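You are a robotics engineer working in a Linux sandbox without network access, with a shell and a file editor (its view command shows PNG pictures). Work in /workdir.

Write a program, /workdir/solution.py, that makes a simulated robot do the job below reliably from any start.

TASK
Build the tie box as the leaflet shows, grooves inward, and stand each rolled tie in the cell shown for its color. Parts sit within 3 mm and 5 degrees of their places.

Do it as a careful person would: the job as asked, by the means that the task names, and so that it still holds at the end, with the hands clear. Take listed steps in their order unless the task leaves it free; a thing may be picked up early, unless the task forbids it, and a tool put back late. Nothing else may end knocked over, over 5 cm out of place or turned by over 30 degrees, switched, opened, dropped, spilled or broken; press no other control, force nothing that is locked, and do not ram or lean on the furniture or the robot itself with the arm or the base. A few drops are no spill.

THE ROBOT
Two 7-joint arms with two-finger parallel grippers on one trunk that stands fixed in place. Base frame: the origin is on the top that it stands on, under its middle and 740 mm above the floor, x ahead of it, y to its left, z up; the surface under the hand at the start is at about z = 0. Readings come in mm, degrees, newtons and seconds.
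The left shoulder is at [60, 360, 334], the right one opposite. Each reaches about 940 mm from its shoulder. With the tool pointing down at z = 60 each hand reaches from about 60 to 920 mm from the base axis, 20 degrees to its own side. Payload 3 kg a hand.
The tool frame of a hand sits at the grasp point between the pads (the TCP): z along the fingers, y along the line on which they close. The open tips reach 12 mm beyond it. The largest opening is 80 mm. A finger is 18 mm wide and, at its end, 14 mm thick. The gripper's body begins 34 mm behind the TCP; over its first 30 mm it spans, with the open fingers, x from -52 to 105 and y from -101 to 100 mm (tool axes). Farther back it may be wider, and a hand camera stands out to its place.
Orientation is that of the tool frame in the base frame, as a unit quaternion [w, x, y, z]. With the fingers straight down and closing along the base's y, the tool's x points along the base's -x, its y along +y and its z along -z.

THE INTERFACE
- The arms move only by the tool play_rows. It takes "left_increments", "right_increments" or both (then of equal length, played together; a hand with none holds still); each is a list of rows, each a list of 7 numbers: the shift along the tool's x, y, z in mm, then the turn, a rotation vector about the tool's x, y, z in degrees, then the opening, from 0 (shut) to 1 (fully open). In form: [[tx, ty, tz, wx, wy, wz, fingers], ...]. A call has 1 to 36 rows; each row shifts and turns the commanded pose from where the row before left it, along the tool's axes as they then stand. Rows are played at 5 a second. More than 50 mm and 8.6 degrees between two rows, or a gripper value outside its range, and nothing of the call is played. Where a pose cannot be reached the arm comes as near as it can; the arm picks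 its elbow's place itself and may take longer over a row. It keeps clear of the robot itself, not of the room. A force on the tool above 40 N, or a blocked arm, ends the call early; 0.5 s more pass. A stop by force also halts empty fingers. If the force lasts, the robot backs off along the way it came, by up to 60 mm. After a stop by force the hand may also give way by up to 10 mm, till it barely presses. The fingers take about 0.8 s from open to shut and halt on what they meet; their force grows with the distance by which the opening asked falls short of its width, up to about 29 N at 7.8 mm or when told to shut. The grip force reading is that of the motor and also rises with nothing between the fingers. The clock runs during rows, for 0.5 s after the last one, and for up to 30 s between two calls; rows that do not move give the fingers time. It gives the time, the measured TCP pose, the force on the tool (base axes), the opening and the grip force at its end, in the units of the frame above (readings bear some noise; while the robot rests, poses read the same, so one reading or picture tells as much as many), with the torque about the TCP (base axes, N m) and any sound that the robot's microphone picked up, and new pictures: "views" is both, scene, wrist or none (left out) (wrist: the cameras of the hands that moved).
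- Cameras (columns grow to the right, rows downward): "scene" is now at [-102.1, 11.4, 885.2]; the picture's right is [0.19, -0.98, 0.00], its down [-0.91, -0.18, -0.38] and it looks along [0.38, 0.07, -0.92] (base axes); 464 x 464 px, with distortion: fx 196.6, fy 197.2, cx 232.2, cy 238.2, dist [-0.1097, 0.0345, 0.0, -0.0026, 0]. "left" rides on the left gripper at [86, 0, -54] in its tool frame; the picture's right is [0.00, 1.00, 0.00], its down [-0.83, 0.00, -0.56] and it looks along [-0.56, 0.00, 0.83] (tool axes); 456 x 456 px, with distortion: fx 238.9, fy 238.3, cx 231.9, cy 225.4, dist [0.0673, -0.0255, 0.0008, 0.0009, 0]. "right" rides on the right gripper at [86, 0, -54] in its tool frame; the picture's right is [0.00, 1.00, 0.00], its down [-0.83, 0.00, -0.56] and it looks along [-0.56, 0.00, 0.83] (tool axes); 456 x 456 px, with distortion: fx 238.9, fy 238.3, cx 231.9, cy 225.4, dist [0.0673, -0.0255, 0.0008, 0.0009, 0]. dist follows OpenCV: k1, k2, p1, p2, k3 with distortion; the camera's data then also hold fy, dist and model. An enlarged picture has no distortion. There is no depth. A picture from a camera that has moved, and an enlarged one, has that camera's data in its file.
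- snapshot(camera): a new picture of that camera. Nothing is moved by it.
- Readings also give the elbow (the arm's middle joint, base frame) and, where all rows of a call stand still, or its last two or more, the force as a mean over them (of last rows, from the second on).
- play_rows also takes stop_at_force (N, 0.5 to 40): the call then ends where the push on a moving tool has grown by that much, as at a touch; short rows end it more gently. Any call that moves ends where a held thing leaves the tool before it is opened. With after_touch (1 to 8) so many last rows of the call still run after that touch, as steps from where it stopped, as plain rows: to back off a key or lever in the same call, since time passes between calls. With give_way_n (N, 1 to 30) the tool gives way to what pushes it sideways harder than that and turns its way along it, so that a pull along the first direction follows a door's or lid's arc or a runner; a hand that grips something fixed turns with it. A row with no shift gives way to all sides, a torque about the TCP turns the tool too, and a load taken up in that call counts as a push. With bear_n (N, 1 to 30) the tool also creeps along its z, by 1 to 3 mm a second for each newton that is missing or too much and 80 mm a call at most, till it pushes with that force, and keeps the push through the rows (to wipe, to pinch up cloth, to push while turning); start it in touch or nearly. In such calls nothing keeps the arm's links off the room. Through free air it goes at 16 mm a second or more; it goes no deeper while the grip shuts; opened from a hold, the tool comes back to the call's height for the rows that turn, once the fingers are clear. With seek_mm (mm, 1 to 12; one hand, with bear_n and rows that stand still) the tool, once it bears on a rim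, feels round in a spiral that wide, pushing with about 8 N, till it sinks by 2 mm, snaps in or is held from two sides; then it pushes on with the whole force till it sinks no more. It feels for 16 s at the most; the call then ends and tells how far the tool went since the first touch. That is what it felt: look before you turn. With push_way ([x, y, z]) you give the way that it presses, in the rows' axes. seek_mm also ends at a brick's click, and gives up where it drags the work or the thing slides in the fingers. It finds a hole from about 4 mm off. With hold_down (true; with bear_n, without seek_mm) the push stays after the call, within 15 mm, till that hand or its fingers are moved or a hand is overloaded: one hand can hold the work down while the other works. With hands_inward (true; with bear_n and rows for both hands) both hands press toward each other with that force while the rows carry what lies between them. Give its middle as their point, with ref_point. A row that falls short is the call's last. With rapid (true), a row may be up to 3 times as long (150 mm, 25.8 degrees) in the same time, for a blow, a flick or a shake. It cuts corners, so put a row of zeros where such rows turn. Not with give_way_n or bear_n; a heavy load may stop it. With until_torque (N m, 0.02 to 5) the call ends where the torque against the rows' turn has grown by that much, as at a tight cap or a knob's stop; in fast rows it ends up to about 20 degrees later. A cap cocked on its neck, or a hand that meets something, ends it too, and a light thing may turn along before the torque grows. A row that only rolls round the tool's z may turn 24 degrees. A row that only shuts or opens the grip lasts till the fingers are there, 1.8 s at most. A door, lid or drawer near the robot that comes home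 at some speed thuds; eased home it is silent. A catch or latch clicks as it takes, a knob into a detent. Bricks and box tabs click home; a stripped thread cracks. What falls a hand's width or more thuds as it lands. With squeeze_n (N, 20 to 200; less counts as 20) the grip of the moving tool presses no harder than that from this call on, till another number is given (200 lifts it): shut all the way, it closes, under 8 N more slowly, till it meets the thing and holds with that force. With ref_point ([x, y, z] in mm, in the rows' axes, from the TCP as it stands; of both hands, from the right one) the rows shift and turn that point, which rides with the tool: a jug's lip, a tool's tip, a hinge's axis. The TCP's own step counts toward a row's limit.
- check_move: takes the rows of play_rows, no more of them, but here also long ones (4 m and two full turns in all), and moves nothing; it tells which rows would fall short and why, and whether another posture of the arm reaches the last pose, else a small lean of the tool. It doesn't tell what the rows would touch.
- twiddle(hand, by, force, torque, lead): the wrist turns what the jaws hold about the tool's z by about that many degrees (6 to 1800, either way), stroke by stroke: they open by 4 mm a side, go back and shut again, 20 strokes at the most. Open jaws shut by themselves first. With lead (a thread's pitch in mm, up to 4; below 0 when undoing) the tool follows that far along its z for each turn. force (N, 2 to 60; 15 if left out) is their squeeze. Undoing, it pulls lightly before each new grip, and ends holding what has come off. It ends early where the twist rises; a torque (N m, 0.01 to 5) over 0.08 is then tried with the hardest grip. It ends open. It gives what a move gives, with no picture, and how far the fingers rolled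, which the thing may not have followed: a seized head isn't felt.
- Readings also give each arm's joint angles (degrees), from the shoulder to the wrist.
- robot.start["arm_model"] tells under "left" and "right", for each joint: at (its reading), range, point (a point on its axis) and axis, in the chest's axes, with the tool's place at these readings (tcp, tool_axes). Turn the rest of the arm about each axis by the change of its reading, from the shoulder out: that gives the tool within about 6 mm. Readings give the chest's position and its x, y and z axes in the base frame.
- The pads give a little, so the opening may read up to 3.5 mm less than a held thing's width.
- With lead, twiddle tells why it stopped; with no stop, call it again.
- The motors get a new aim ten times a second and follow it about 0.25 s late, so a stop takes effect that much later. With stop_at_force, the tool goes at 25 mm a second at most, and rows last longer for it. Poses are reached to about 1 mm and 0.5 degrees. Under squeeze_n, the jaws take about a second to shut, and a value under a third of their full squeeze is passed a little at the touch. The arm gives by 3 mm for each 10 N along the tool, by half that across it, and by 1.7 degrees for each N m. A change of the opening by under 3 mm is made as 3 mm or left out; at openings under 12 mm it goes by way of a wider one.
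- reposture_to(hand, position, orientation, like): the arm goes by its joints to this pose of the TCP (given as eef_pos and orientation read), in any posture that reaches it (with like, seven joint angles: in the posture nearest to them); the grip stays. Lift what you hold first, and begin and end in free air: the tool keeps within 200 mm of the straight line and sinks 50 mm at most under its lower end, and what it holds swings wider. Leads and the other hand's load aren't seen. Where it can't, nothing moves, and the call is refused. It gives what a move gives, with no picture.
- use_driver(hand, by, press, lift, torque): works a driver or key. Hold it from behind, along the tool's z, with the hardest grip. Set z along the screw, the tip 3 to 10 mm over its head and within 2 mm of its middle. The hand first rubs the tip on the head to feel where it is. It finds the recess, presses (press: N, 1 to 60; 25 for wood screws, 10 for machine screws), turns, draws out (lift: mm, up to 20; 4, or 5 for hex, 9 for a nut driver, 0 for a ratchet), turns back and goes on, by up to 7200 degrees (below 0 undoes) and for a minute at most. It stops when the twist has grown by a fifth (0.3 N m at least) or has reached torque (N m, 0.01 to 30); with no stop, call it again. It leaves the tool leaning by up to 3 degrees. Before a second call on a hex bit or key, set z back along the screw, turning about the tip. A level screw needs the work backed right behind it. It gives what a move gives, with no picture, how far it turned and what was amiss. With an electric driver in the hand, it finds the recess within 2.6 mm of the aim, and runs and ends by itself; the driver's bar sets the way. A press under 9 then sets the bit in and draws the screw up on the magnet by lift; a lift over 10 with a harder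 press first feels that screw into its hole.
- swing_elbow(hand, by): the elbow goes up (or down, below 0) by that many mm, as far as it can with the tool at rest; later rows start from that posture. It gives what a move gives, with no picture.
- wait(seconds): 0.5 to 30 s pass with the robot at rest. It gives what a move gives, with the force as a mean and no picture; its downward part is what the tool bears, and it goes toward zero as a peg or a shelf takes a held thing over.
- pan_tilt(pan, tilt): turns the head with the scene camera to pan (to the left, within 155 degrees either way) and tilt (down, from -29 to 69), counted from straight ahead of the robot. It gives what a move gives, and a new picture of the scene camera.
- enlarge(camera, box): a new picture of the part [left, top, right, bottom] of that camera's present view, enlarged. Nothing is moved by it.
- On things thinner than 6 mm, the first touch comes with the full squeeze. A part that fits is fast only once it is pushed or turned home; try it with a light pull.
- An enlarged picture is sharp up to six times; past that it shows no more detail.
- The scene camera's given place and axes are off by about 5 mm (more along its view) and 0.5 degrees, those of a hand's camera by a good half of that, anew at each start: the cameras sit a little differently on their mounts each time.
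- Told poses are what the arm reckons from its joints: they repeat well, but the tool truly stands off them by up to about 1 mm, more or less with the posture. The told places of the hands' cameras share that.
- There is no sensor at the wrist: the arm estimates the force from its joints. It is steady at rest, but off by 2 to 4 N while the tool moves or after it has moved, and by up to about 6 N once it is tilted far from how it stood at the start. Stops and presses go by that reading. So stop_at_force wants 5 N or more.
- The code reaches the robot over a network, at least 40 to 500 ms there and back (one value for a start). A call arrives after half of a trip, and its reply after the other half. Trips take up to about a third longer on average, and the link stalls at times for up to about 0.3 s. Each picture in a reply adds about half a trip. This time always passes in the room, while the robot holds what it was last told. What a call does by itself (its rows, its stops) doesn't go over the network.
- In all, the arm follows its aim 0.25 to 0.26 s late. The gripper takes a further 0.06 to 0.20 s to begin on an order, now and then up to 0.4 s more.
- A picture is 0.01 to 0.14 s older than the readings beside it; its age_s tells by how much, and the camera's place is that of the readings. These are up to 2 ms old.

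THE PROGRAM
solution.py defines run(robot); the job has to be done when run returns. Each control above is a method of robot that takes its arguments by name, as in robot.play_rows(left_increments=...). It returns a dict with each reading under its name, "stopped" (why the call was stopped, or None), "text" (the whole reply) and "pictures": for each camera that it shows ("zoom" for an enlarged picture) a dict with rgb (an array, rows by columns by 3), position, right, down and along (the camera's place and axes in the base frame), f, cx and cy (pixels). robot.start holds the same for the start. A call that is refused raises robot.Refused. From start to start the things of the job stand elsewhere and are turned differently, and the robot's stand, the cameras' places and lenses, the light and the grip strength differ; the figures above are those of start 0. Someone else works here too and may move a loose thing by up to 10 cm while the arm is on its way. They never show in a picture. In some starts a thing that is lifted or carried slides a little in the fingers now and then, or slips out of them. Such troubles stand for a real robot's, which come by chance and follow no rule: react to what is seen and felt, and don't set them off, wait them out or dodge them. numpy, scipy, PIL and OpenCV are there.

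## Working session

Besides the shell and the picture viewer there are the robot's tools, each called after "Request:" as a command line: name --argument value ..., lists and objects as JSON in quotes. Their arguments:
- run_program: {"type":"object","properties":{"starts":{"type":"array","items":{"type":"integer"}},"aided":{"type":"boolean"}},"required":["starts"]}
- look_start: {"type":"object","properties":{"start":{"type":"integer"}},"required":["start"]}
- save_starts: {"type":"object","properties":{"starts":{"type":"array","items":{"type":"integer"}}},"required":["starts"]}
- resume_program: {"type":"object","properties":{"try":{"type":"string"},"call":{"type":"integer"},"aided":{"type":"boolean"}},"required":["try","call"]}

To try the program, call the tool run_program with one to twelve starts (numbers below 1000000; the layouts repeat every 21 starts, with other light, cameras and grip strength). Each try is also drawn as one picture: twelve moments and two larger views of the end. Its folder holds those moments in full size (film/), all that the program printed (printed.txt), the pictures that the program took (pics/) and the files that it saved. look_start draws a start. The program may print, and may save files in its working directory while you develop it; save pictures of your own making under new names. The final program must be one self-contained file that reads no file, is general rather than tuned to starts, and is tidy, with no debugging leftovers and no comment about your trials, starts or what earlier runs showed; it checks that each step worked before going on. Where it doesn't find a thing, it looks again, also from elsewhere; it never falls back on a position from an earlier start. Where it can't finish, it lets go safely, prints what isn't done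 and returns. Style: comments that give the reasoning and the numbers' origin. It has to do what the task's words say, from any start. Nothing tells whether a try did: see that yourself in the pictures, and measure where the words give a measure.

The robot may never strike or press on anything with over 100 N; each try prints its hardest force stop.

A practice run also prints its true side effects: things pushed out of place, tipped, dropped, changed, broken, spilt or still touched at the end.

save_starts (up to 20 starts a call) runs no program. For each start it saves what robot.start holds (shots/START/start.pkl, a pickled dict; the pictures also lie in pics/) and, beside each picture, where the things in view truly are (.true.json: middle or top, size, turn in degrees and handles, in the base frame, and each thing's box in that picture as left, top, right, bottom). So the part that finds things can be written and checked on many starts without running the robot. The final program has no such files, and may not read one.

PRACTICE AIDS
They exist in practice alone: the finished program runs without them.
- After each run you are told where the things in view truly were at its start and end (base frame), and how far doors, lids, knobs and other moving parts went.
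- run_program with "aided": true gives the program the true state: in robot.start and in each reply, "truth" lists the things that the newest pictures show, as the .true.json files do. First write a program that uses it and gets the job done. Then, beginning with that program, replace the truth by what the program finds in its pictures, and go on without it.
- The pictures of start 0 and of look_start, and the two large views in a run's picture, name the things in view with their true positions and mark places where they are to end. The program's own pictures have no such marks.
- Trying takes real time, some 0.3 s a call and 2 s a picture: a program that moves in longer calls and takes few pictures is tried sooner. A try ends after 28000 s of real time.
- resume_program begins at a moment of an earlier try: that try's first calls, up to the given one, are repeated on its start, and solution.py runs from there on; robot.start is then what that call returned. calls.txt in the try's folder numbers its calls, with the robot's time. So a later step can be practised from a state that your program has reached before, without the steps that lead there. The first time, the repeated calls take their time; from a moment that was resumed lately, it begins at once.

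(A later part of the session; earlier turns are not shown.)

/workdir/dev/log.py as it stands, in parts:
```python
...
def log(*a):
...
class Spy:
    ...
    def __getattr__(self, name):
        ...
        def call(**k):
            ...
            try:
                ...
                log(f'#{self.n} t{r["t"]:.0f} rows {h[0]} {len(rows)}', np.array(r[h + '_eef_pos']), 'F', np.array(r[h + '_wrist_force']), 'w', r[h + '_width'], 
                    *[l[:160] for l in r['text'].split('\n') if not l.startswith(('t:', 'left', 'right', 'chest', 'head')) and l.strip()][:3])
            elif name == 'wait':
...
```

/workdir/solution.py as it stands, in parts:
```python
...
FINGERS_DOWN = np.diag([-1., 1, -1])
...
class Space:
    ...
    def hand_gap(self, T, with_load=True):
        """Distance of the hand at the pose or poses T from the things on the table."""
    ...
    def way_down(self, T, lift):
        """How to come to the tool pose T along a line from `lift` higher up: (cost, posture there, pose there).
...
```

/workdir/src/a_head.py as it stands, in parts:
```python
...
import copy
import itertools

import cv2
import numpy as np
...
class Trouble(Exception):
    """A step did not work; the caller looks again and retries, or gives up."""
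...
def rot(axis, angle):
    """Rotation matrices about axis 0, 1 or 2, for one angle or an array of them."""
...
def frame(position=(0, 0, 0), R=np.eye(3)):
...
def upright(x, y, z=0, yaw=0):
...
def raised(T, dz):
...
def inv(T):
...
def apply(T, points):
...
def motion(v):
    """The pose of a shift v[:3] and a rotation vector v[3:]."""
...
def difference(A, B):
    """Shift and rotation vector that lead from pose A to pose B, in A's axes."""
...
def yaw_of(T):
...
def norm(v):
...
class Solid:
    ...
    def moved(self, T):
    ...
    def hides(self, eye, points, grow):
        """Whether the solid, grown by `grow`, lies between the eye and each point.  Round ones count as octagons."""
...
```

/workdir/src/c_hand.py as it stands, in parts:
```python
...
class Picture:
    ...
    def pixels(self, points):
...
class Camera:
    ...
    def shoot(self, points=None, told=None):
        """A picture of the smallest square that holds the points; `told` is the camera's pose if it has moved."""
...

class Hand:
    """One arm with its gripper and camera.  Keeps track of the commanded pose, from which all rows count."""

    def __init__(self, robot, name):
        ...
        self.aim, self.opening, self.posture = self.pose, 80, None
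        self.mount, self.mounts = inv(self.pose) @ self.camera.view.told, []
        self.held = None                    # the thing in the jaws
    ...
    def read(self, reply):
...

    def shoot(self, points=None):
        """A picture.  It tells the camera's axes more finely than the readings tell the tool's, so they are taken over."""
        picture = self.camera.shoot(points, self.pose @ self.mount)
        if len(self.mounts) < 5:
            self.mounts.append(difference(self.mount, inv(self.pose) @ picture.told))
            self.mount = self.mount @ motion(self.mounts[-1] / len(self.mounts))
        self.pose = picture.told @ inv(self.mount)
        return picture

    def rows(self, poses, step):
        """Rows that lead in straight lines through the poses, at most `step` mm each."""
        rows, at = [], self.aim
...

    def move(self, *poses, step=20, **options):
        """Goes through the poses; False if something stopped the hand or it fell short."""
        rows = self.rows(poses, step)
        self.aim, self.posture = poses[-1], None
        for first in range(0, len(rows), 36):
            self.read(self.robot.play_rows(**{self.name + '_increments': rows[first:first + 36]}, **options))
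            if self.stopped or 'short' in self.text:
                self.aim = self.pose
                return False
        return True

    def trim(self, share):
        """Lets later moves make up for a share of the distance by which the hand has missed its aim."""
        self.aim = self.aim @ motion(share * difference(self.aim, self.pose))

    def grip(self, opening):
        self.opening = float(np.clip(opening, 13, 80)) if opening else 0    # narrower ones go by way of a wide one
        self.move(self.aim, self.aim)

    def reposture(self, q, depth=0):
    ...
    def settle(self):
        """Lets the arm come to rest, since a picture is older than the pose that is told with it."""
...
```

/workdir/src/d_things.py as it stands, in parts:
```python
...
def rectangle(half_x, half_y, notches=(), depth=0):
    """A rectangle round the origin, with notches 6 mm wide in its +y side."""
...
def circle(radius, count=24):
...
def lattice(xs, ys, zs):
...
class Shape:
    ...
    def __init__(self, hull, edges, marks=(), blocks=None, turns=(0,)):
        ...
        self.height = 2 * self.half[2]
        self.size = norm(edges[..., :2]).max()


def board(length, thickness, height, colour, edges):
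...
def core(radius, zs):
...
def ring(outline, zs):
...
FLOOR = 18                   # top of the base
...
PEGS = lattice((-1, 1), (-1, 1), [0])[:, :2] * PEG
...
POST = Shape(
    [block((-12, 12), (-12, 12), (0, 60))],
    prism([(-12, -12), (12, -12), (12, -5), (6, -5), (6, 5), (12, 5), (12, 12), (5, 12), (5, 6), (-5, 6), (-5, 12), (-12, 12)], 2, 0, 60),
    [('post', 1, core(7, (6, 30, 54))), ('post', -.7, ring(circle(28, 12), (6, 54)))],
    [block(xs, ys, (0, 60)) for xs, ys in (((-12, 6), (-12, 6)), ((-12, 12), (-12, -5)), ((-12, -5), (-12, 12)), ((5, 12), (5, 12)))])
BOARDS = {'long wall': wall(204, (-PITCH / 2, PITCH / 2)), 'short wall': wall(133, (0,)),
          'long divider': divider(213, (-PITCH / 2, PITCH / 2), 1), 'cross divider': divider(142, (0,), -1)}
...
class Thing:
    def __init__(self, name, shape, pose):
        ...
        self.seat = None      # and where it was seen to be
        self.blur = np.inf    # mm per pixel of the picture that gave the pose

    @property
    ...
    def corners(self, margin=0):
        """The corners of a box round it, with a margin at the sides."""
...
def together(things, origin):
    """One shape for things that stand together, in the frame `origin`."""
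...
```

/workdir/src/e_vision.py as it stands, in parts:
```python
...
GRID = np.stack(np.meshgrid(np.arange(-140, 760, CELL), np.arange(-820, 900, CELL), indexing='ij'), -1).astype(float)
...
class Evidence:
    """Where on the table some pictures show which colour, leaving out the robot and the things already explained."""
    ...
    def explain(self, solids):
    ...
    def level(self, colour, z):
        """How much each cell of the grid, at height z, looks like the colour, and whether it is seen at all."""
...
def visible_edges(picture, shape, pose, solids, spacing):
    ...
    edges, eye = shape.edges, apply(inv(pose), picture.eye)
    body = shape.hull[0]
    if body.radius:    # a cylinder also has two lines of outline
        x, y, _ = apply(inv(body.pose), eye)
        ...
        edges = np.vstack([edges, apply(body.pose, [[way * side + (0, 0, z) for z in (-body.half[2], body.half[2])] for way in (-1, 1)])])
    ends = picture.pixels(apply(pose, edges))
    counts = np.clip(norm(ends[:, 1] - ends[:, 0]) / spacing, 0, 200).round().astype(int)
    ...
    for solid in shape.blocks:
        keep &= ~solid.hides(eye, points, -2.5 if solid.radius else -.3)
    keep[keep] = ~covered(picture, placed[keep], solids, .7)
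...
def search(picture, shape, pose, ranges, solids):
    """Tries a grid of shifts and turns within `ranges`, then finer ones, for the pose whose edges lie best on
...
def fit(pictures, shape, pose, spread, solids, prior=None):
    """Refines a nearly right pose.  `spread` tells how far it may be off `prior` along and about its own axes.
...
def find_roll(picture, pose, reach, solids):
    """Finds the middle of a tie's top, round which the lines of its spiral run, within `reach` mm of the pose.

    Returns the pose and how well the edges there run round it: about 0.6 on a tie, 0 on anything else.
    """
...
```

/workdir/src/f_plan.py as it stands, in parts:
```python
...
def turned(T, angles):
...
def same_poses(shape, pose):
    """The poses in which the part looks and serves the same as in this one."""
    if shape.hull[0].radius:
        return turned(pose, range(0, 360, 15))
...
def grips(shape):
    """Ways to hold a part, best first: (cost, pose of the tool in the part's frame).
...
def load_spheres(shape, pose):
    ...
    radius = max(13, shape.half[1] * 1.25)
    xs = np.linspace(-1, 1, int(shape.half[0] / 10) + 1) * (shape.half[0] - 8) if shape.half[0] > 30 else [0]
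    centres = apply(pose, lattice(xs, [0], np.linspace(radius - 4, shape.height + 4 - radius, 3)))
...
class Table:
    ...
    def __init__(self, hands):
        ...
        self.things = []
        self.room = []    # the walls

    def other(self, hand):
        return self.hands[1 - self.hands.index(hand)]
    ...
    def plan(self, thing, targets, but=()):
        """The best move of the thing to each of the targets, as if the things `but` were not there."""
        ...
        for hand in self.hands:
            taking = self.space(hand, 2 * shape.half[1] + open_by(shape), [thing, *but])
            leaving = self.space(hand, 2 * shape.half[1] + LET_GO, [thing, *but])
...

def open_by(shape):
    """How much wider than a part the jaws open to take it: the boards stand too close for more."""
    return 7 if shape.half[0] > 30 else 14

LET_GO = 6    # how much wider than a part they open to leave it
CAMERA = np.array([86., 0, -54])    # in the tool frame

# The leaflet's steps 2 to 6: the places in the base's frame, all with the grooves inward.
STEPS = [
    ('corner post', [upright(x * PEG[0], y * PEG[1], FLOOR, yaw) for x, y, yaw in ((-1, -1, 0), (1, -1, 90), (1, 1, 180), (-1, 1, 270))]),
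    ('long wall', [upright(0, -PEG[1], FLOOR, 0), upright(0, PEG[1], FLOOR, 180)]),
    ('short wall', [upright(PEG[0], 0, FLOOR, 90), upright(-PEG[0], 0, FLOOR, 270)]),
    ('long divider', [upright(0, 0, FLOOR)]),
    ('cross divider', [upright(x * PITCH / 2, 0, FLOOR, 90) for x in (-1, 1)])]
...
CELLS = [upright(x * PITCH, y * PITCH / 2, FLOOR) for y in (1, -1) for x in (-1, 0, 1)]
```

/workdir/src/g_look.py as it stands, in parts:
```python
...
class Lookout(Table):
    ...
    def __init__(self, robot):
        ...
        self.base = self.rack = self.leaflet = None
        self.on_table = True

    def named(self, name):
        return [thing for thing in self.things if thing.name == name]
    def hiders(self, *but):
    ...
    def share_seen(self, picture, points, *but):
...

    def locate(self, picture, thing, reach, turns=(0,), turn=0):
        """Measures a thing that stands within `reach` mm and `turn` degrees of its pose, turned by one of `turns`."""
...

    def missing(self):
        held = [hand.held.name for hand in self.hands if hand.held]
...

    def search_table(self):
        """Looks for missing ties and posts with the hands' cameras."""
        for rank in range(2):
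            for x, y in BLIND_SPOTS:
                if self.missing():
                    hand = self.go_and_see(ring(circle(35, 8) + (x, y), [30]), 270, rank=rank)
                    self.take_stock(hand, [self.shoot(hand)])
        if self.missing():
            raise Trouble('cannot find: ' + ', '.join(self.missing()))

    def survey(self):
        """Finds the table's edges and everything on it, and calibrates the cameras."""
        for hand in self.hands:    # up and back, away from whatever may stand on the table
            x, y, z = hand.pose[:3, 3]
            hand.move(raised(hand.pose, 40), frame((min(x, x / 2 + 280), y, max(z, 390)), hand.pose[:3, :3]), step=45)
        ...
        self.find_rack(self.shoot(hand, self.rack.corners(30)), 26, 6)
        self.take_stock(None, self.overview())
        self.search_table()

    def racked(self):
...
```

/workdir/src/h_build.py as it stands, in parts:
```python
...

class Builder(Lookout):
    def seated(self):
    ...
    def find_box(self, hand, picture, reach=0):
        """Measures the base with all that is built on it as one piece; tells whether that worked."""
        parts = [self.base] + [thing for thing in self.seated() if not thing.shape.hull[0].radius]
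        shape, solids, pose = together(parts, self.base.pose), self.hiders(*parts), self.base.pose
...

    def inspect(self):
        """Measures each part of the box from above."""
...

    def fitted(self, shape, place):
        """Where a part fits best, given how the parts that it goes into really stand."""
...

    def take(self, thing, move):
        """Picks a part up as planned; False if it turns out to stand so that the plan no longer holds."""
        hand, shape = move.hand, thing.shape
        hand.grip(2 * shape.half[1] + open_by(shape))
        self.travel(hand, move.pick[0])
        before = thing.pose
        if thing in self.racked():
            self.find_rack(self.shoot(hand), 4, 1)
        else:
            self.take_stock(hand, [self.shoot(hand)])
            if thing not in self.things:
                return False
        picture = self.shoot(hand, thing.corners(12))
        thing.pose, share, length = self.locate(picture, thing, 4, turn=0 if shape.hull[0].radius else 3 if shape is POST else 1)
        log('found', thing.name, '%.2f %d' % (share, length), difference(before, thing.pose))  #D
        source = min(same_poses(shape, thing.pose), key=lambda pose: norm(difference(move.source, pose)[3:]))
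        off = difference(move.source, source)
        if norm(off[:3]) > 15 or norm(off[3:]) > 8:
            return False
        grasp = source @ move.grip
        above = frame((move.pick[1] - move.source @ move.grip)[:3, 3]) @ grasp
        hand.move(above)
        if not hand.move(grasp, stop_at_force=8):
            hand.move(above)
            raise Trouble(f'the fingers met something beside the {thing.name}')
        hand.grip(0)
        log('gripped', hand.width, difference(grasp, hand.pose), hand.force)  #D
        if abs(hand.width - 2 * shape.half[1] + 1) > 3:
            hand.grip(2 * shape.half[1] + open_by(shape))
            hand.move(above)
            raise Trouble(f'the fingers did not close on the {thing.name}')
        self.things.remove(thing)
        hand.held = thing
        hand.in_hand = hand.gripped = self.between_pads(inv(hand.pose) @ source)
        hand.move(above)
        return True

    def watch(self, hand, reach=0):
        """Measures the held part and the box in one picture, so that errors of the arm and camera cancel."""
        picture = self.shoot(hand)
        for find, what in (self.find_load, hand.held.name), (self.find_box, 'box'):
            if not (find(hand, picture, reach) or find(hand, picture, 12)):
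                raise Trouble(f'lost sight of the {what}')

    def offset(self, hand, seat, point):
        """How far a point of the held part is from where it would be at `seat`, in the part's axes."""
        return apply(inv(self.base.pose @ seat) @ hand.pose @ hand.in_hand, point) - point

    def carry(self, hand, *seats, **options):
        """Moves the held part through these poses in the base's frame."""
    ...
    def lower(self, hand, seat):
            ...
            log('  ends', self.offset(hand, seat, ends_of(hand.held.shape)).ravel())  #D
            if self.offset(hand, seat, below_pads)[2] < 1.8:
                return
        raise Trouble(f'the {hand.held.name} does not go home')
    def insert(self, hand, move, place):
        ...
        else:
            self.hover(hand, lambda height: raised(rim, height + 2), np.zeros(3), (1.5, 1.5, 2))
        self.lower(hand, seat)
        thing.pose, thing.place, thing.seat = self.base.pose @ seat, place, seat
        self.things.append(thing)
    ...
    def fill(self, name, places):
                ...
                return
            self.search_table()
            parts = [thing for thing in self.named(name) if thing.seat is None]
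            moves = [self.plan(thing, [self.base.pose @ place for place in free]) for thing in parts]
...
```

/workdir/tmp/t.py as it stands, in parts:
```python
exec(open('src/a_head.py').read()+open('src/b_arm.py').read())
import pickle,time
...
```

```bash
cd /workdir && python - <<'EOF'
def edit(p):
    global s,path
    path=p; s=open(p).read()
def save(): open(path,'w').write(s)
def swap(a,b,new):
    global s
    i=s.index(a); k=s.index(b,i) if b else len(s); s=s[:i]+new+s[k:]
def rep(a,b):
    global s
    assert a in s,a
    s=s.replace(a,b)

edit('src/a_head.py'); rep("import itertools\n","import itertools\nimport re\n"); save()

edit('src/c_hand.py')
rep("class Hand:\n","CAMERA = np.array([86., 0, -54])    # where a hand's camera sits in the tool frame\n\n\nclass Hand:\n")
rep("self.mount, self.mounts = inv(self.pose) @ self.camera.view.told, []","self.mount, self.shots = frame(CAMERA, self.pose[:3, :3].T @ self.camera.view.told[:3, :3]), 1")
swap("    def shoot(self, points=None):\n        \"\"\"A picture.  It","    def rows(",'''    def shoot(self, points=None):
        """A picture.  The readings tell the tool's place better than it does, but it tells the axes more finely."""
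        picture = self.camera.shoot(points, self.pose @ self.mount)
        picture.told[:3, 3] = apply(self.pose, CAMERA)
        picture.pose = picture.told @ self.camera.correction
        self.shots += 1
        self.mount = self.mount @ motion(difference(self.pose @ self.mount, picture.told) / self.shots)
        self.pose = picture.told @ inv(self.mount)
        return picture

''')
swap("    def move(","    def trim(",'''    def move(self, *poses, step=20, **options):
        """Goes through the poses; False if it ended at a touch that `stop_at_force` asked for."""
        rows = self.rows(poses, step)
        self.aim, self.posture = poses[-1], None
        for first in range(0, len(rows), 36):
            self.read(self.robot.play_rows(**{self.name + '_increments': rows[first:first + 36]}, **options))
            short = re.findall(r'short by ([\\d.]+) mm and ([\\d.]+) degrees', self.text)
            if self.stopped or short:
                self.aim = self.pose
            if self.stopped and 'as was asked' in self.stopped:
                return False
            if self.stopped:
                raise Trouble(f'the {self.name} arm was stopped: {self.stopped}')
            if short and norm(difference(self.pose, poses[-1])) > 3:
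                self.arm.refused = np.vstack([self.arm.refused, self.q])
                raise Trouble(f'the {self.name} arm cannot go there')
        return True

''')
save()

edit('src/d_things.py')
rep("        self.size = norm(edges[..., :2]).max()\n","        self.size = norm(edges[..., :2]).max()\n        self.thickness, self.round, self.long = 2 * self.half[1], bool(hull[0].radius), self.half[0] > 30\n")
rep("        self.blur = np.inf    # mm per pixel of the picture that gave the pose\n","")
save()

edit('src/e_vision.py')
swap("    body = shape.hull[0]\n","    ends = picture.pixels(apply(pose, edges))","")
rep("        keep &= ~solid.hides(eye, points, -2.5 if solid.radius else -.3)","        keep &= ~solid.hides(eye, points, -.3)")
rep("about 0.6 on a tie, 0 on anything else","0.55 to 0.8 on a tie, under 0.25 elsewhere")
save()

edit('src/f_plan.py')
s=s.replace("shape.hull[0].radius","shape.round").replace("shape.half[0] > 30","shape.long").replace("2 * shape.half[1]","shape.thickness")
rep("CAMERA = np.array([86., 0, -54])    # in the tool frame\n","")
rep("72 if shape.long or shape.round else 55","92 if shape.round else 72 if shape.long else 55")
rep('''

def open_by(''','''
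    def approach(self, grasps, width, but, lift=55):
        """The easiest of the tool poses `grasps`, given as (cost, pose): the hand, the pose and the way down to it."""
        best = np.inf, None, None, None
        for hand in self.hands:
            space = self.space(hand, width, but)
            for cost, grasp in grasps:
                if cost + 5 < best[0]:
                    more, *way = space.way_down(grasp, lift)
                    best = min(best, (cost + more, hand, grasp, way), key=lambda option: option[0])
        if best[1] is None:
            raise Trouble('no hand can reach there')
        return best[1:]

    def free_spots(self, shape, count):
        """Places on the table with room round them, within easy reach of both arms if that can be."""
        points = lattice(range(200, 600, 20), range(-560, 561, 20), [15])
        room = np.min([solid.distance(points) for solid in self.solids() + self.room + self.kept_free], 0) - shape.size
        shoulders = np.array([norm(points[:, :2] - hand.arm.shoulder[:2]) for hand in self.hands])
        merit = np.minimum(room, 70) - .1 * np.abs(shoulders - 470).min(0) - .03 * shoulders.max(0)
        merit[(room < 15) | (norm(points[:, :2]) < 230) | (shoulders.min(0) < 270)] = -np.inf
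        spots = []
        while len(spots) < count and np.isfinite(merit.max()):
            spots.append(points[merit.argmax(), :2])
            merit[norm(points[:, :2] - spots[-1]) < 70] = -np.inf
        return spots


def open_by(''')
rep("        self.room = []    # the walls\n","        self.room = []         # the walls\n        self.kept_free = []    # where nothing may be put down\n")
save()

edit('src/g_look.py')
rep("        self.on_table = True\n","        self.on_table = True\n        self.doubts = []    # spots where something may stand that was not seen well\n")
swap("    def locate(","    def missing(",'''    def locate(self, picture, thing, reach, turns=(0,), turn=4):
        """Measures a loose part that stands within `reach` mm of its pose, and within `turn` degrees of one of `turns`.

        False if the picture does not show it there.
        """
        shape, solids = thing.shape, self.hiders(thing)
        if shape.round:
            pose, score = find_roll(picture, thing.pose, reach, solids)
            found = score > .4 and norm(pose[:3, 3] - thing.pose[:3, 3]) < reach
        else:
            tries = sorted((search(picture, shape, pose, (reach, reach, 0, 0, 0, turn), solids) for pose in turned(thing.pose, turns)),
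                           key=lambda result: -result[0])
            pose, score, length = max((fit([picture], shape, pose, (5, 5, 0, 0, 0, turn), solids) for _, pose in tries[:4]),
                                      key=lambda result: result[1] * result[2])
            found = score > .6 and length > 100
        log('  locate', thing.name, '%.2f' % score, found, pose[:2, 3], difference(thing.pose, pose)[[0, 1, 5]])  #D
        if found:
            thing.pose = pose
        return found

    def look_closely(self, hand, thing, reach):
        """Measures a loose part in an enlargement, however it is turned."""
        picture = self.shoot(hand, thing.corners(reach + 6))
        return self.locate(picture, thing, reach, range(0, 360, 30), 15)

    def loose(self):
        """The ties and posts that stand on the table."""
        return [thing for thing in self.things if thing.name in LOOSE and thing.seat is None]

    def take_stock(self, hand, pictures):
        """Checks the ties and posts that these pictures show, forgets those that are gone and finds missing ones."""
        evidence = Evidence(pictures)
        for thing in self.loose():
            top = apply(thing.pose, core(thing.shape.half[0], [thing.shape.height + .5]))
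            picture = max(pictures, key=lambda picture: self.share_seen(picture, top, thing))
            blur = norm(top[0] - picture.eye) / picture.f    # mm per pixel
            if self.share_seen(picture, top, thing) < 1 or blur > (1 if hand else 2.5):
                continue
            if hand:
                there = self.locate(picture, thing, 6)
            else:
                there = evidence.best(thing.shape, norm(GRID - thing.pose[:2, 3]) < 7)[0] > .6
            if not there and not self.look_closely(hand, thing, 16):
                self.things.remove(thing)
                self.doubts.append(thing.pose[:2, 3])
        evidence.explain(self.hiders())
        for name in self.missing():
            shape, allowed = LOOSE[name][0], self.on_table
            for _ in range(7):
                room = np.min([solid.distance(np.dstack([GRID, np.full(GRID.shape[:2], 10)])) for solid in self.solids()], 0)
                score, pose = evidence.best(shape, allowed & (room > shape.half[0] - 6))
                if score < .56 or name not in self.missing():
                    break
                thing = Thing(name, shape, pose)
                if self.look_closely(hand, thing, 16 if shape.round else 10):
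                    self.things.append(thing)
                    evidence.explain(thing.solids)
                else:
                    self.doubts.append(pose[:2, 3])
                    allowed = allowed & (norm(GRID - pose[:2, 3]) > 30)

''')
swap("    def search_table(","    def survey(",'''    def search_table(self):
        """Looks for missing ties and posts: from above, then with the hands' cameras, from two sides if need be."""
        for rank in range(2):
            if self.missing():
                self.take_stock(None, self.overview())
            for spot in self.doubts[-4:] + BLIND_SPOTS:
                if self.missing():
                    hand = self.go_and_see(ring(circle(35, 8) + spot, [30]), 270, rank=rank)
                    self.take_stock(hand, [self.shoot(hand)])
        self.doubts = []
        if self.missing():
            raise Trouble('cannot find: ' + ', '.join(self.missing()))

''')
rep("        self.take_stock(None, self.overview())\n        self.search_table()\n","        self.search_table()\n")
save()

edit('src/h_build.py')
s=s.replace("thing.shape.hull[0].radius","thing.shape.round").replace("shape.hull[0].radius","shape.round").replace("2 * shape.half[1]","shape.thickness")
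swap("    def inspect(","    def fitted(",'''    def find_seat(self, thing, picture):
        """Measures how a part sits in the box; tells whether that worked."""
        solids = self.hiders(thing)
        if thing.shape.round:
            pose, score = find_roll(picture, thing.pose, 10, solids)
            found = score > .4
        else:
            pose, score, length = fit([picture], thing.shape, thing.pose, (1, 1, .7, .5, .5, 2), solids)
            found = score > .6 and length > 100
        if found:
            thing.pose, thing.seat = pose, inv(self.base.pose) @ pose
        log('  seat', thing.name, '%.2f' % score, found, difference(thing.place, thing.seat))  #D
        return found

    def inspect(self):
        """Measures each part of the box from above, and from other sides those that are not seen well."""
        unseen = self.seated()
        for rank in range(4):
            hand = self.go_and_see(apply(self.base.pose, ring(PEGS, (FLOOR, 72))), 270, [self.base] + self.seated(), rank)
            picture = self.shoot(hand, apply(self.base.pose, ring(rectangle(140, 105), (0, 72))))
            if self.find_box(hand, picture, 6) or self.find_box(hand, picture, 20):
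                unseen = [thing for thing in self.seated() if not self.find_seat(thing, picture) and thing in unseen]
                self.put_base(level(self.base.pose))
                if not unseen:
                    return
            else:
                self.search_box()
        raise Trouble('cannot see in the box: ' + ', '.join(thing.name for thing in unseen))

    def search_box(self):
        """Finds the box again after it has been moved."""
        parts = [self.base] + self.seated()
        evidence = Evidence(self.overview())
        turns = np.arange(-40, 41, 4) + yaw_of(self.base.pose)
        near = norm(GRID - self.base.pose[:2, 3]) < 130
        self.put_base(evidence.best(together(parts, self.base.pose), near, turns=list(turns))[1])

''')
swap("    def take(","    def watch(",'''    def take(self, thing, move):
        """Picks a part up as planned; False if things turn out to stand so that the plan no longer holds."""
        hand, shape = move.hand, thing.shape
        hand.grip(shape.thickness + open_by(shape))
        self.travel(hand, move.pick[0])
        picture = self.shoot(hand)
        self.take_stock(hand, [picture])
        if thing not in self.things:
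            return False
        if thing in self.racked():
            self.find_rack(picture, 4, 1)
        if not self.locate(self.shoot(hand, thing.corners(12)), thing, 5, turn=1 if shape.long else 4):
            if not shape.long:
                self.things.remove(thing)
            raise Trouble(f'the {thing.name} is not where it was')
        source = min(same_poses(shape, thing.pose), key=lambda pose: norm(difference(move.source, pose)[3:]))
        grasp, off = source @ move.grip, difference(move.source, source)
        above = frame((move.pick[1] - move.source @ move.grip)[:3, 3]) @ grasp
        way = np.array([grasp + share * (above - grasp) for share in (0, .2, .4, .7, 1)])
        if norm(off[:3]) > 15 or norm(off[3:]) > 8 or self.space(hand, hand.width, [thing]).hand_gap(way).min() < -1:
            return False
        self.close_on(hand, above, grasp, shape.thickness)
        self.things.remove(thing)
        hand.held = thing
        hand.in_hand = hand.gripped = self.between_pads(inv(hand.pose) @ source)
        hand.move(above)
        return True

    @staticmethod
    def close_on(hand, above, grasp, thickness):
        """Comes down from `above` and grips something of that thickness."""
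        opening = hand.opening
        hand.move(above)
        hand.trim(.5)
        if hand.move(grasp, stop_at_force=8):
            hand.grip(0)
            log('gripped', hand.width, difference(grasp, hand.pose), hand.force)  #D
            if abs(hand.width - thickness + 1) < 3:
                return
            hand.grip(opening)
        hand.move(above)
        raise Trouble('the fingers did not get hold')

    def let_go(self, hand, pose, lift):
        """Leaves the held part at that pose and withdraws by the shift `lift`."""
        thing, hand.held = hand.held, None
        thing.pose = pose
        self.things.append(thing)
        hand.grip(thing.shape.thickness + LET_GO)
        hand.move(frame(lift) @ hand.aim)

''')
swap("    def watch(","    def offset(",'''    def watch(self, hand, reach=0):
        """Measures the held part and the box in one picture, so that errors of the arm and camera cancel."""
        if hand.width < hand.held.shape.thickness - 4:
            raise Trouble(f'the {hand.held.name} has slipped out')
        picture = self.shoot(hand)
        # A tie has no sharp outline, and with 7 mm of room to each side its pose at the grip is good enough.
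        if not (hand.held.shape.round or self.find_load(hand, picture, reach) or self.find_load(hand, picture, 12)):
            raise Trouble(f'lost sight of the {hand.held.name}')
        if not (self.find_box(hand, picture, reach) or self.find_box(hand, picture, 12)):
            raise Trouble('lost sight of the box')

''')
rep("""            if self.offset(hand, seat, below_pads)[2] < 1.8:
""","""            if self.offset(hand, seat, below_pads)[2] < (10 if hand.held.shape.round else 1.8):
""")
rep("np.zeros(3), (1.5, 1.5, 2))","np.zeros(3), (.8, .8, 2))")
swap("        thing.pose, thing.place, thing.seat = self.base.pose @ seat",None,'''        thing.place, thing.seat = place, seat
        self.let_go(hand, self.base.pose @ seat, (move.place[1] - move.target @ move.grip)[:3, 3])
        self.review(hand, thing)

    def review(self, hand, thing):
        """Measures the part that the hand has just left."""
        picture = self.shoot(hand)
        if self.find_box(hand, picture, 2):
            self.find_seat(thing, picture)
            self.put_base(level(self.base.pose))

    @staticmethod
    def fault(thing):
        """How badly a part sits, as a share of the 3 mm and 5 degrees that the task allows."""
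        off = difference(thing.place, thing.seat)
        return max(norm(off[:3]) / 3, norm(off[3:]) / 5)

    def adjust(self, thing):
        """Takes hold of a part that sits badly in the box and sets it right."""
        shape, goal = thing.shape, self.base.pose @ thing.place
        # The jaws close square to the part's place, which turns a twisted post back; there they stay over the walls.
        square = frame(thing.pose[:3, 3] + (0, 0, 13 * (shape is POST)), goal[:3, :3])
        grasps = [(cost, same @ grip) for cost, grip in grips(shape) for same in same_poses(shape, square)]
        width = shape.thickness + LET_GO + 2 * (shape is POST)
        hand, grasp, (posture, above) = self.approach(grasps, width, [thing], 72)
        log('===== adjust', thing.name, hand.name, difference(thing.place, thing.seat))  #D
        hand.grip(width)
        self.travel(hand, posture)
        before = thing.pose
        self.review(hand, thing)
        grasp, above = (frame((thing.pose - before)[:3, 3]) @ pose for pose in (grasp, above))
        self.close_on(hand, above, grasp, shape.thickness)
        shift = (self.base.pose @ thing.place - thing.pose)[:3, 3]
        if shape.round:
            hand.move(raised(grasp, 3), frame(shift + (0, 0, 3)) @ grasp)
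        hand.move(frame(shift - (0, 0, 1.5)) @ grasp, stop_at_force=10)
        hand.grip(width)
        hand.move(frame(shift) @ above)
        thing.seat = thing.place
        self.put_base(self.base.pose)
        self.review(hand, thing)


class Job(Builder):
    """Works through the leaflet's steps, makes room where a hand has none, and tries again after a mishap."""

    def set_down(self, hand, goal=None):
        """Stands the held part on the table, if `goal` is given so that it can be carried there well."""
        thing, shape = hand.held, hand.held.shape
        space, options = self.space(hand, shape.thickness + LET_GO), []
        for spot, yaw in itertools.product(self.free_spots(shape, 4), range(0, 360, 30)):
            pose = upright(*spot, 0, yaw)
            cost, posture, above = space.way_down(pose @ inv(hand.in_hand), 60)
            if posture is not None:
                options.append((cost, pose, posture, above))
        if not options:
            raise Trouble(f'no room to put the {thing.name} down')
        options.sort(key=lambda option: option[0])
        if goal is not None:
            options = sorted(options[:24:2], key=lambda o: o[0] + self.plan(Thing(thing.name, shape, o[1]), [goal])[0].cost)
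        _, pose, posture, above = options[0]
        log('===== set down', thing.name, hand.name, pose[:2, 3], yaw_of(pose))  #D
        self.travel(hand, posture)
        if not shape.round:
            self.find_load(hand, self.shoot(hand), 6)
        grasp = pose @ inv(hand.in_hand)
        hand.move(raised(grasp, 12))
        hand.move(raised(grasp, -2), stop_at_force=8)
        self.let_go(hand, level(hand.pose @ hand.in_hand), (above - grasp)[:3, 3])
        self.locate(self.shoot(hand, thing.corners(12)), thing, 6)

    def set_aside(self, thing, goal=None):
        """Moves a part to a free spot; False if no hand can take it."""
        move = self.plan(thing, [thing.pose])[0]
        if move.hand and self.take(thing, move):
            self.set_down(move.hand, goal)
        return bool(move.hand)

    def make_way(self, part, goal):
        """Clears what keeps the hands from carrying the part to the goal, or else puts it where another grip is possible."""
        others = sorted((thing for thing in self.loose() if thing is not part),
                        key=lambda thing: min(norm((thing.pose - pose)[:3, 3]) for pose in (part.pose, goal)))[:5]
        for count in range(1, len(others) + 1):
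            if self.plan(part, [goal], others[:count])[0].hand:
                if any(self.set_aside(thing) for thing in others[:count][::-1]):
                    return
        if not self.set_aside(part, goal):
            raise Trouble(f'cannot reach the {part.name}')

    def slide_base(self):
        """Draws the base away from the arms' feet if a peg stands so near one that the hands have no room there.

        It is pulled by a peg and nearly along the diagonal through that peg, so that it trails without turning.
        """
        def crowding(pose):    # about the cost of planning a post onto the worst peg
            feet = np.array([hand.arm.shoulder[:2] for hand in self.hands] + [(0, 0)])
            return max(200 - norm(apply(pose, ring(PEGS, [0]))[:, None, :2] - feet).min(), 0) ** 2 / 50

        def in_the_way(shift, things):
            swept = [self.base.solids[0].moved(frame(share * shift)) for share in (.5, 1)]
            points = apply(self.base.pose, lattice(np.linspace(-127, 127, 27), np.linspace(-91, 91, 19), [10]))
            gaps = [min(solid.distance(points + share * shift).min() for solid in thing.solids for share in (.5, 1)) for thing in things]
            return swept, [thing for thing, gap in zip(things, gaps) if gap < 9]

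        fixed = [thing for thing in self.things if thing is not self.base and thing not in self.loose()]
        best = crowding(self.base.pose) - 10, None, None
        for peg, angle, distance in itertools.product(ring(PEGS, [0]), (0, -12, 12, -24, 24), (30, 42, 60, 80, 100)):
            shift = distance * rot(2, angle) @ self.base.pose[:3, :3] @ peg / norm(peg)
            cost = crowding(frame(shift) @ self.base.pose) + .2 * distance + .2 * abs(angle) + 30 * (distance > 45)
            if cost < best[0] and not in_the_way(shift, fixed)[1]:
                cost += 15 * len(in_the_way(shift, self.loose())[1])
                best = min(best, (cost, peg, shift), key=lambda option: option[0])
        _, peg, shift = best
        if peg is None:
            return
        log('===== slide', crowding(self.base.pose), peg, shift, crowding(frame(shift) @ self.base.pose))  #D
        self.kept_free = in_the_way(shift, [])[0]
        for thing in in_the_way(shift, self.loose())[1]:
            self.set_aside(thing)
        if in_the_way(shift, self.loose())[1]:
            raise Trouble('the base has no room to slide')
        at_peg = frame(peg + (0, 0, FLOOR + 15))
        grasps = [(lean, self.base.pose @ at_peg @ frame((0, 0, lean / 8), rot(2, yaw) @ FINGERS_DOWN @ rot(1, lean)))
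                  for lean in (0, 15, 30) for yaw in range(0, 360, 90)]
        grasps = [(cost, grasp) for cost, grasp in grasps
                  if self.space(self.hands[0], 20, [self.base]).hand_gap(frame(shift) @ grasp) > 3]
        hand, grasp, (posture, above) = self.approach(grasps, 20, [self.base])
        hand.grip(20)
        self.travel(hand, posture)
        before = self.base.pose
        if not self.find_box(hand, self.shoot(hand), 6):
            raise Trouble('lost sight of the base')
        grasp, above = (level(self.base.pose) @ inv(before) @ pose for pose in (grasp, above))
        self.close_on(hand, above, grasp, 8)
        hand.move(frame(shift) @ grasp, stop_at_force=18)
        self.put_base(level(hand.pose @ inv(grasp) @ self.base.pose))
        hand.grip(20)
        hand.move(frame((above - grasp)[:3, 3]) @ hand.aim)
        self.inspect()

    def fill(self, name, places):
        """Puts parts of that name into the places."""
        for _ in range(6 * len(places)):
            free = [place for place in places
                    if not any(norm((thing.place - place)[:3, 3]) < 1 and thing.name == name for thing in self.seated())]
            if not free:
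                return
            self.search_table()
            parts = [thing for thing in self.named(name) if thing.seat is None]
            moves = [self.plan(thing, [self.base.pose @ place for place in free]) for thing in parts]
            costs = np.minimum([[move.cost for move in row] for row in moves], 1e4)
            i, j = min(zip(*linear_sum_assignment(costs)), key=lambda pair: costs[pair])
            move, self.goal = moves[i][j], self.base.pose @ free[j]
            if move.hand is None:
                self.make_way(parts[i], self.goal)
                continue
            log('=====', name, move.hand.name, round(move.cost), 'lean %.0f' % np.degrees(np.arcsin(move.grip[2, 0])), move.grip[:3, 3], free[j][:2, 3])  #D
            if self.take(parts[i], move):
                self.insert(move.hand, move, free[j])
                if name in BOARDS or name == 'corner post' and len(free) == 1:
                    self.inspect()
        raise Trouble(f'cannot bring the {name} to its place')

    def tidy(self):
        """Checks every part of the box and sets right those that have used up over half of their tolerance."""
        for last in False, False, False, True:
            self.inspect()
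            faulty = [thing for thing in self.seated() if self.fault(thing) > (1 if last else .66)]
            if not faulty:
                return
            if last:
                raise Trouble('not seated: ' + ', '.join(thing.name for thing in faulty))
            for thing in faulty:
                self.adjust(thing)

    def recover(self):
        """Brings the hands up and clear, puts down what they hold and looks at the box anew."""
        for hand in self.hands:
            hand.settle()
            if hand.held and hand.width < hand.held.shape.thickness - 4:
                log('DROPPED', hand.held.name, hand.pose[:3, 3])  #D
                hand.held = None
            if not hand.held:
                hand.grip(max(hand.opening, hand.width + LET_GO))
            hand.aim, lift = hand.pose, (165 if hand.held else 125) - hand.pose[2, 3]
            if lift > 0:
                try:
                    hand.move(raised(hand.pose, lift), stop_at_force=15)
                except Trouble:    # no room straight up: back along the fingers
                    hand.move(hand.pose @ frame((0, 0, -min(lift, 60))), stop_at_force=15)
            if hand.held:
                self.set_down(hand, self.goal)
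        if self.base:
            self.inspect()

    def persist(self, step, *arguments):
        """Does a step, up to five times if it keeps going wrong."""
        for attempt in range(5):
            try:
                if attempt:
                    self.recover()
                return step(*arguments)
            except Trouble as trouble:
                log('TROUBLE', traceback.format_exc(-2))  #D
                print(f'{trouble}; trying again' if attempt < 4 else trouble)
        raise Trouble('a step keeps failing')

    def build(self):
        self.goal = None
        self.survey()
        colours = self.read_leaflet()
        self.persist(self.slide_base)
        for name, places in STEPS:
            self.persist(self.fill, name, places)
        self.persist(self.tidy)
        for colour, cell in zip(colours, CELLS):
            self.persist(self.fill, colour + ' tie', [cell])
        self.persist(self.tidy)
        self.park()
''')
save()
edit('dev/main.py'); rep("Builder(","Job("); save()
edit('dev/replay.py'); rep("Builder(","Job("); save()
edit('dev/log.py')
rep("if not l.startswith(('t:', 'left', 'right', 'chest', 'head')) and l.strip()][:3])","if not re.match(r'[\\w ,]+: [\\[\\d-]', l) and l.strip() and 'as was asked' not in l][:3], 'STOP' * bool(r['stopped']))")
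save()
EOF
./build.sh dev/log.py dev/main.py; python -m pyflakes solution.py 2>&1 | head; python -c "import ast;ast.parse(open('/workdir/solution.py').read())"; grep -o "stopped in row.*" runs/017_start4/log.txt | head -2
```

```text
python3.13: No module named pyflakes
stopped in row 2 (left hand): the force on the tool changed by as much as was asked; the commanded pose now lies on the row's line, as far along as the tool got
stopped in row 3 (right hand): the force on the tool changed by as much as was asked; the commanded pose now lies on the row's line, as far along as the tool go
```

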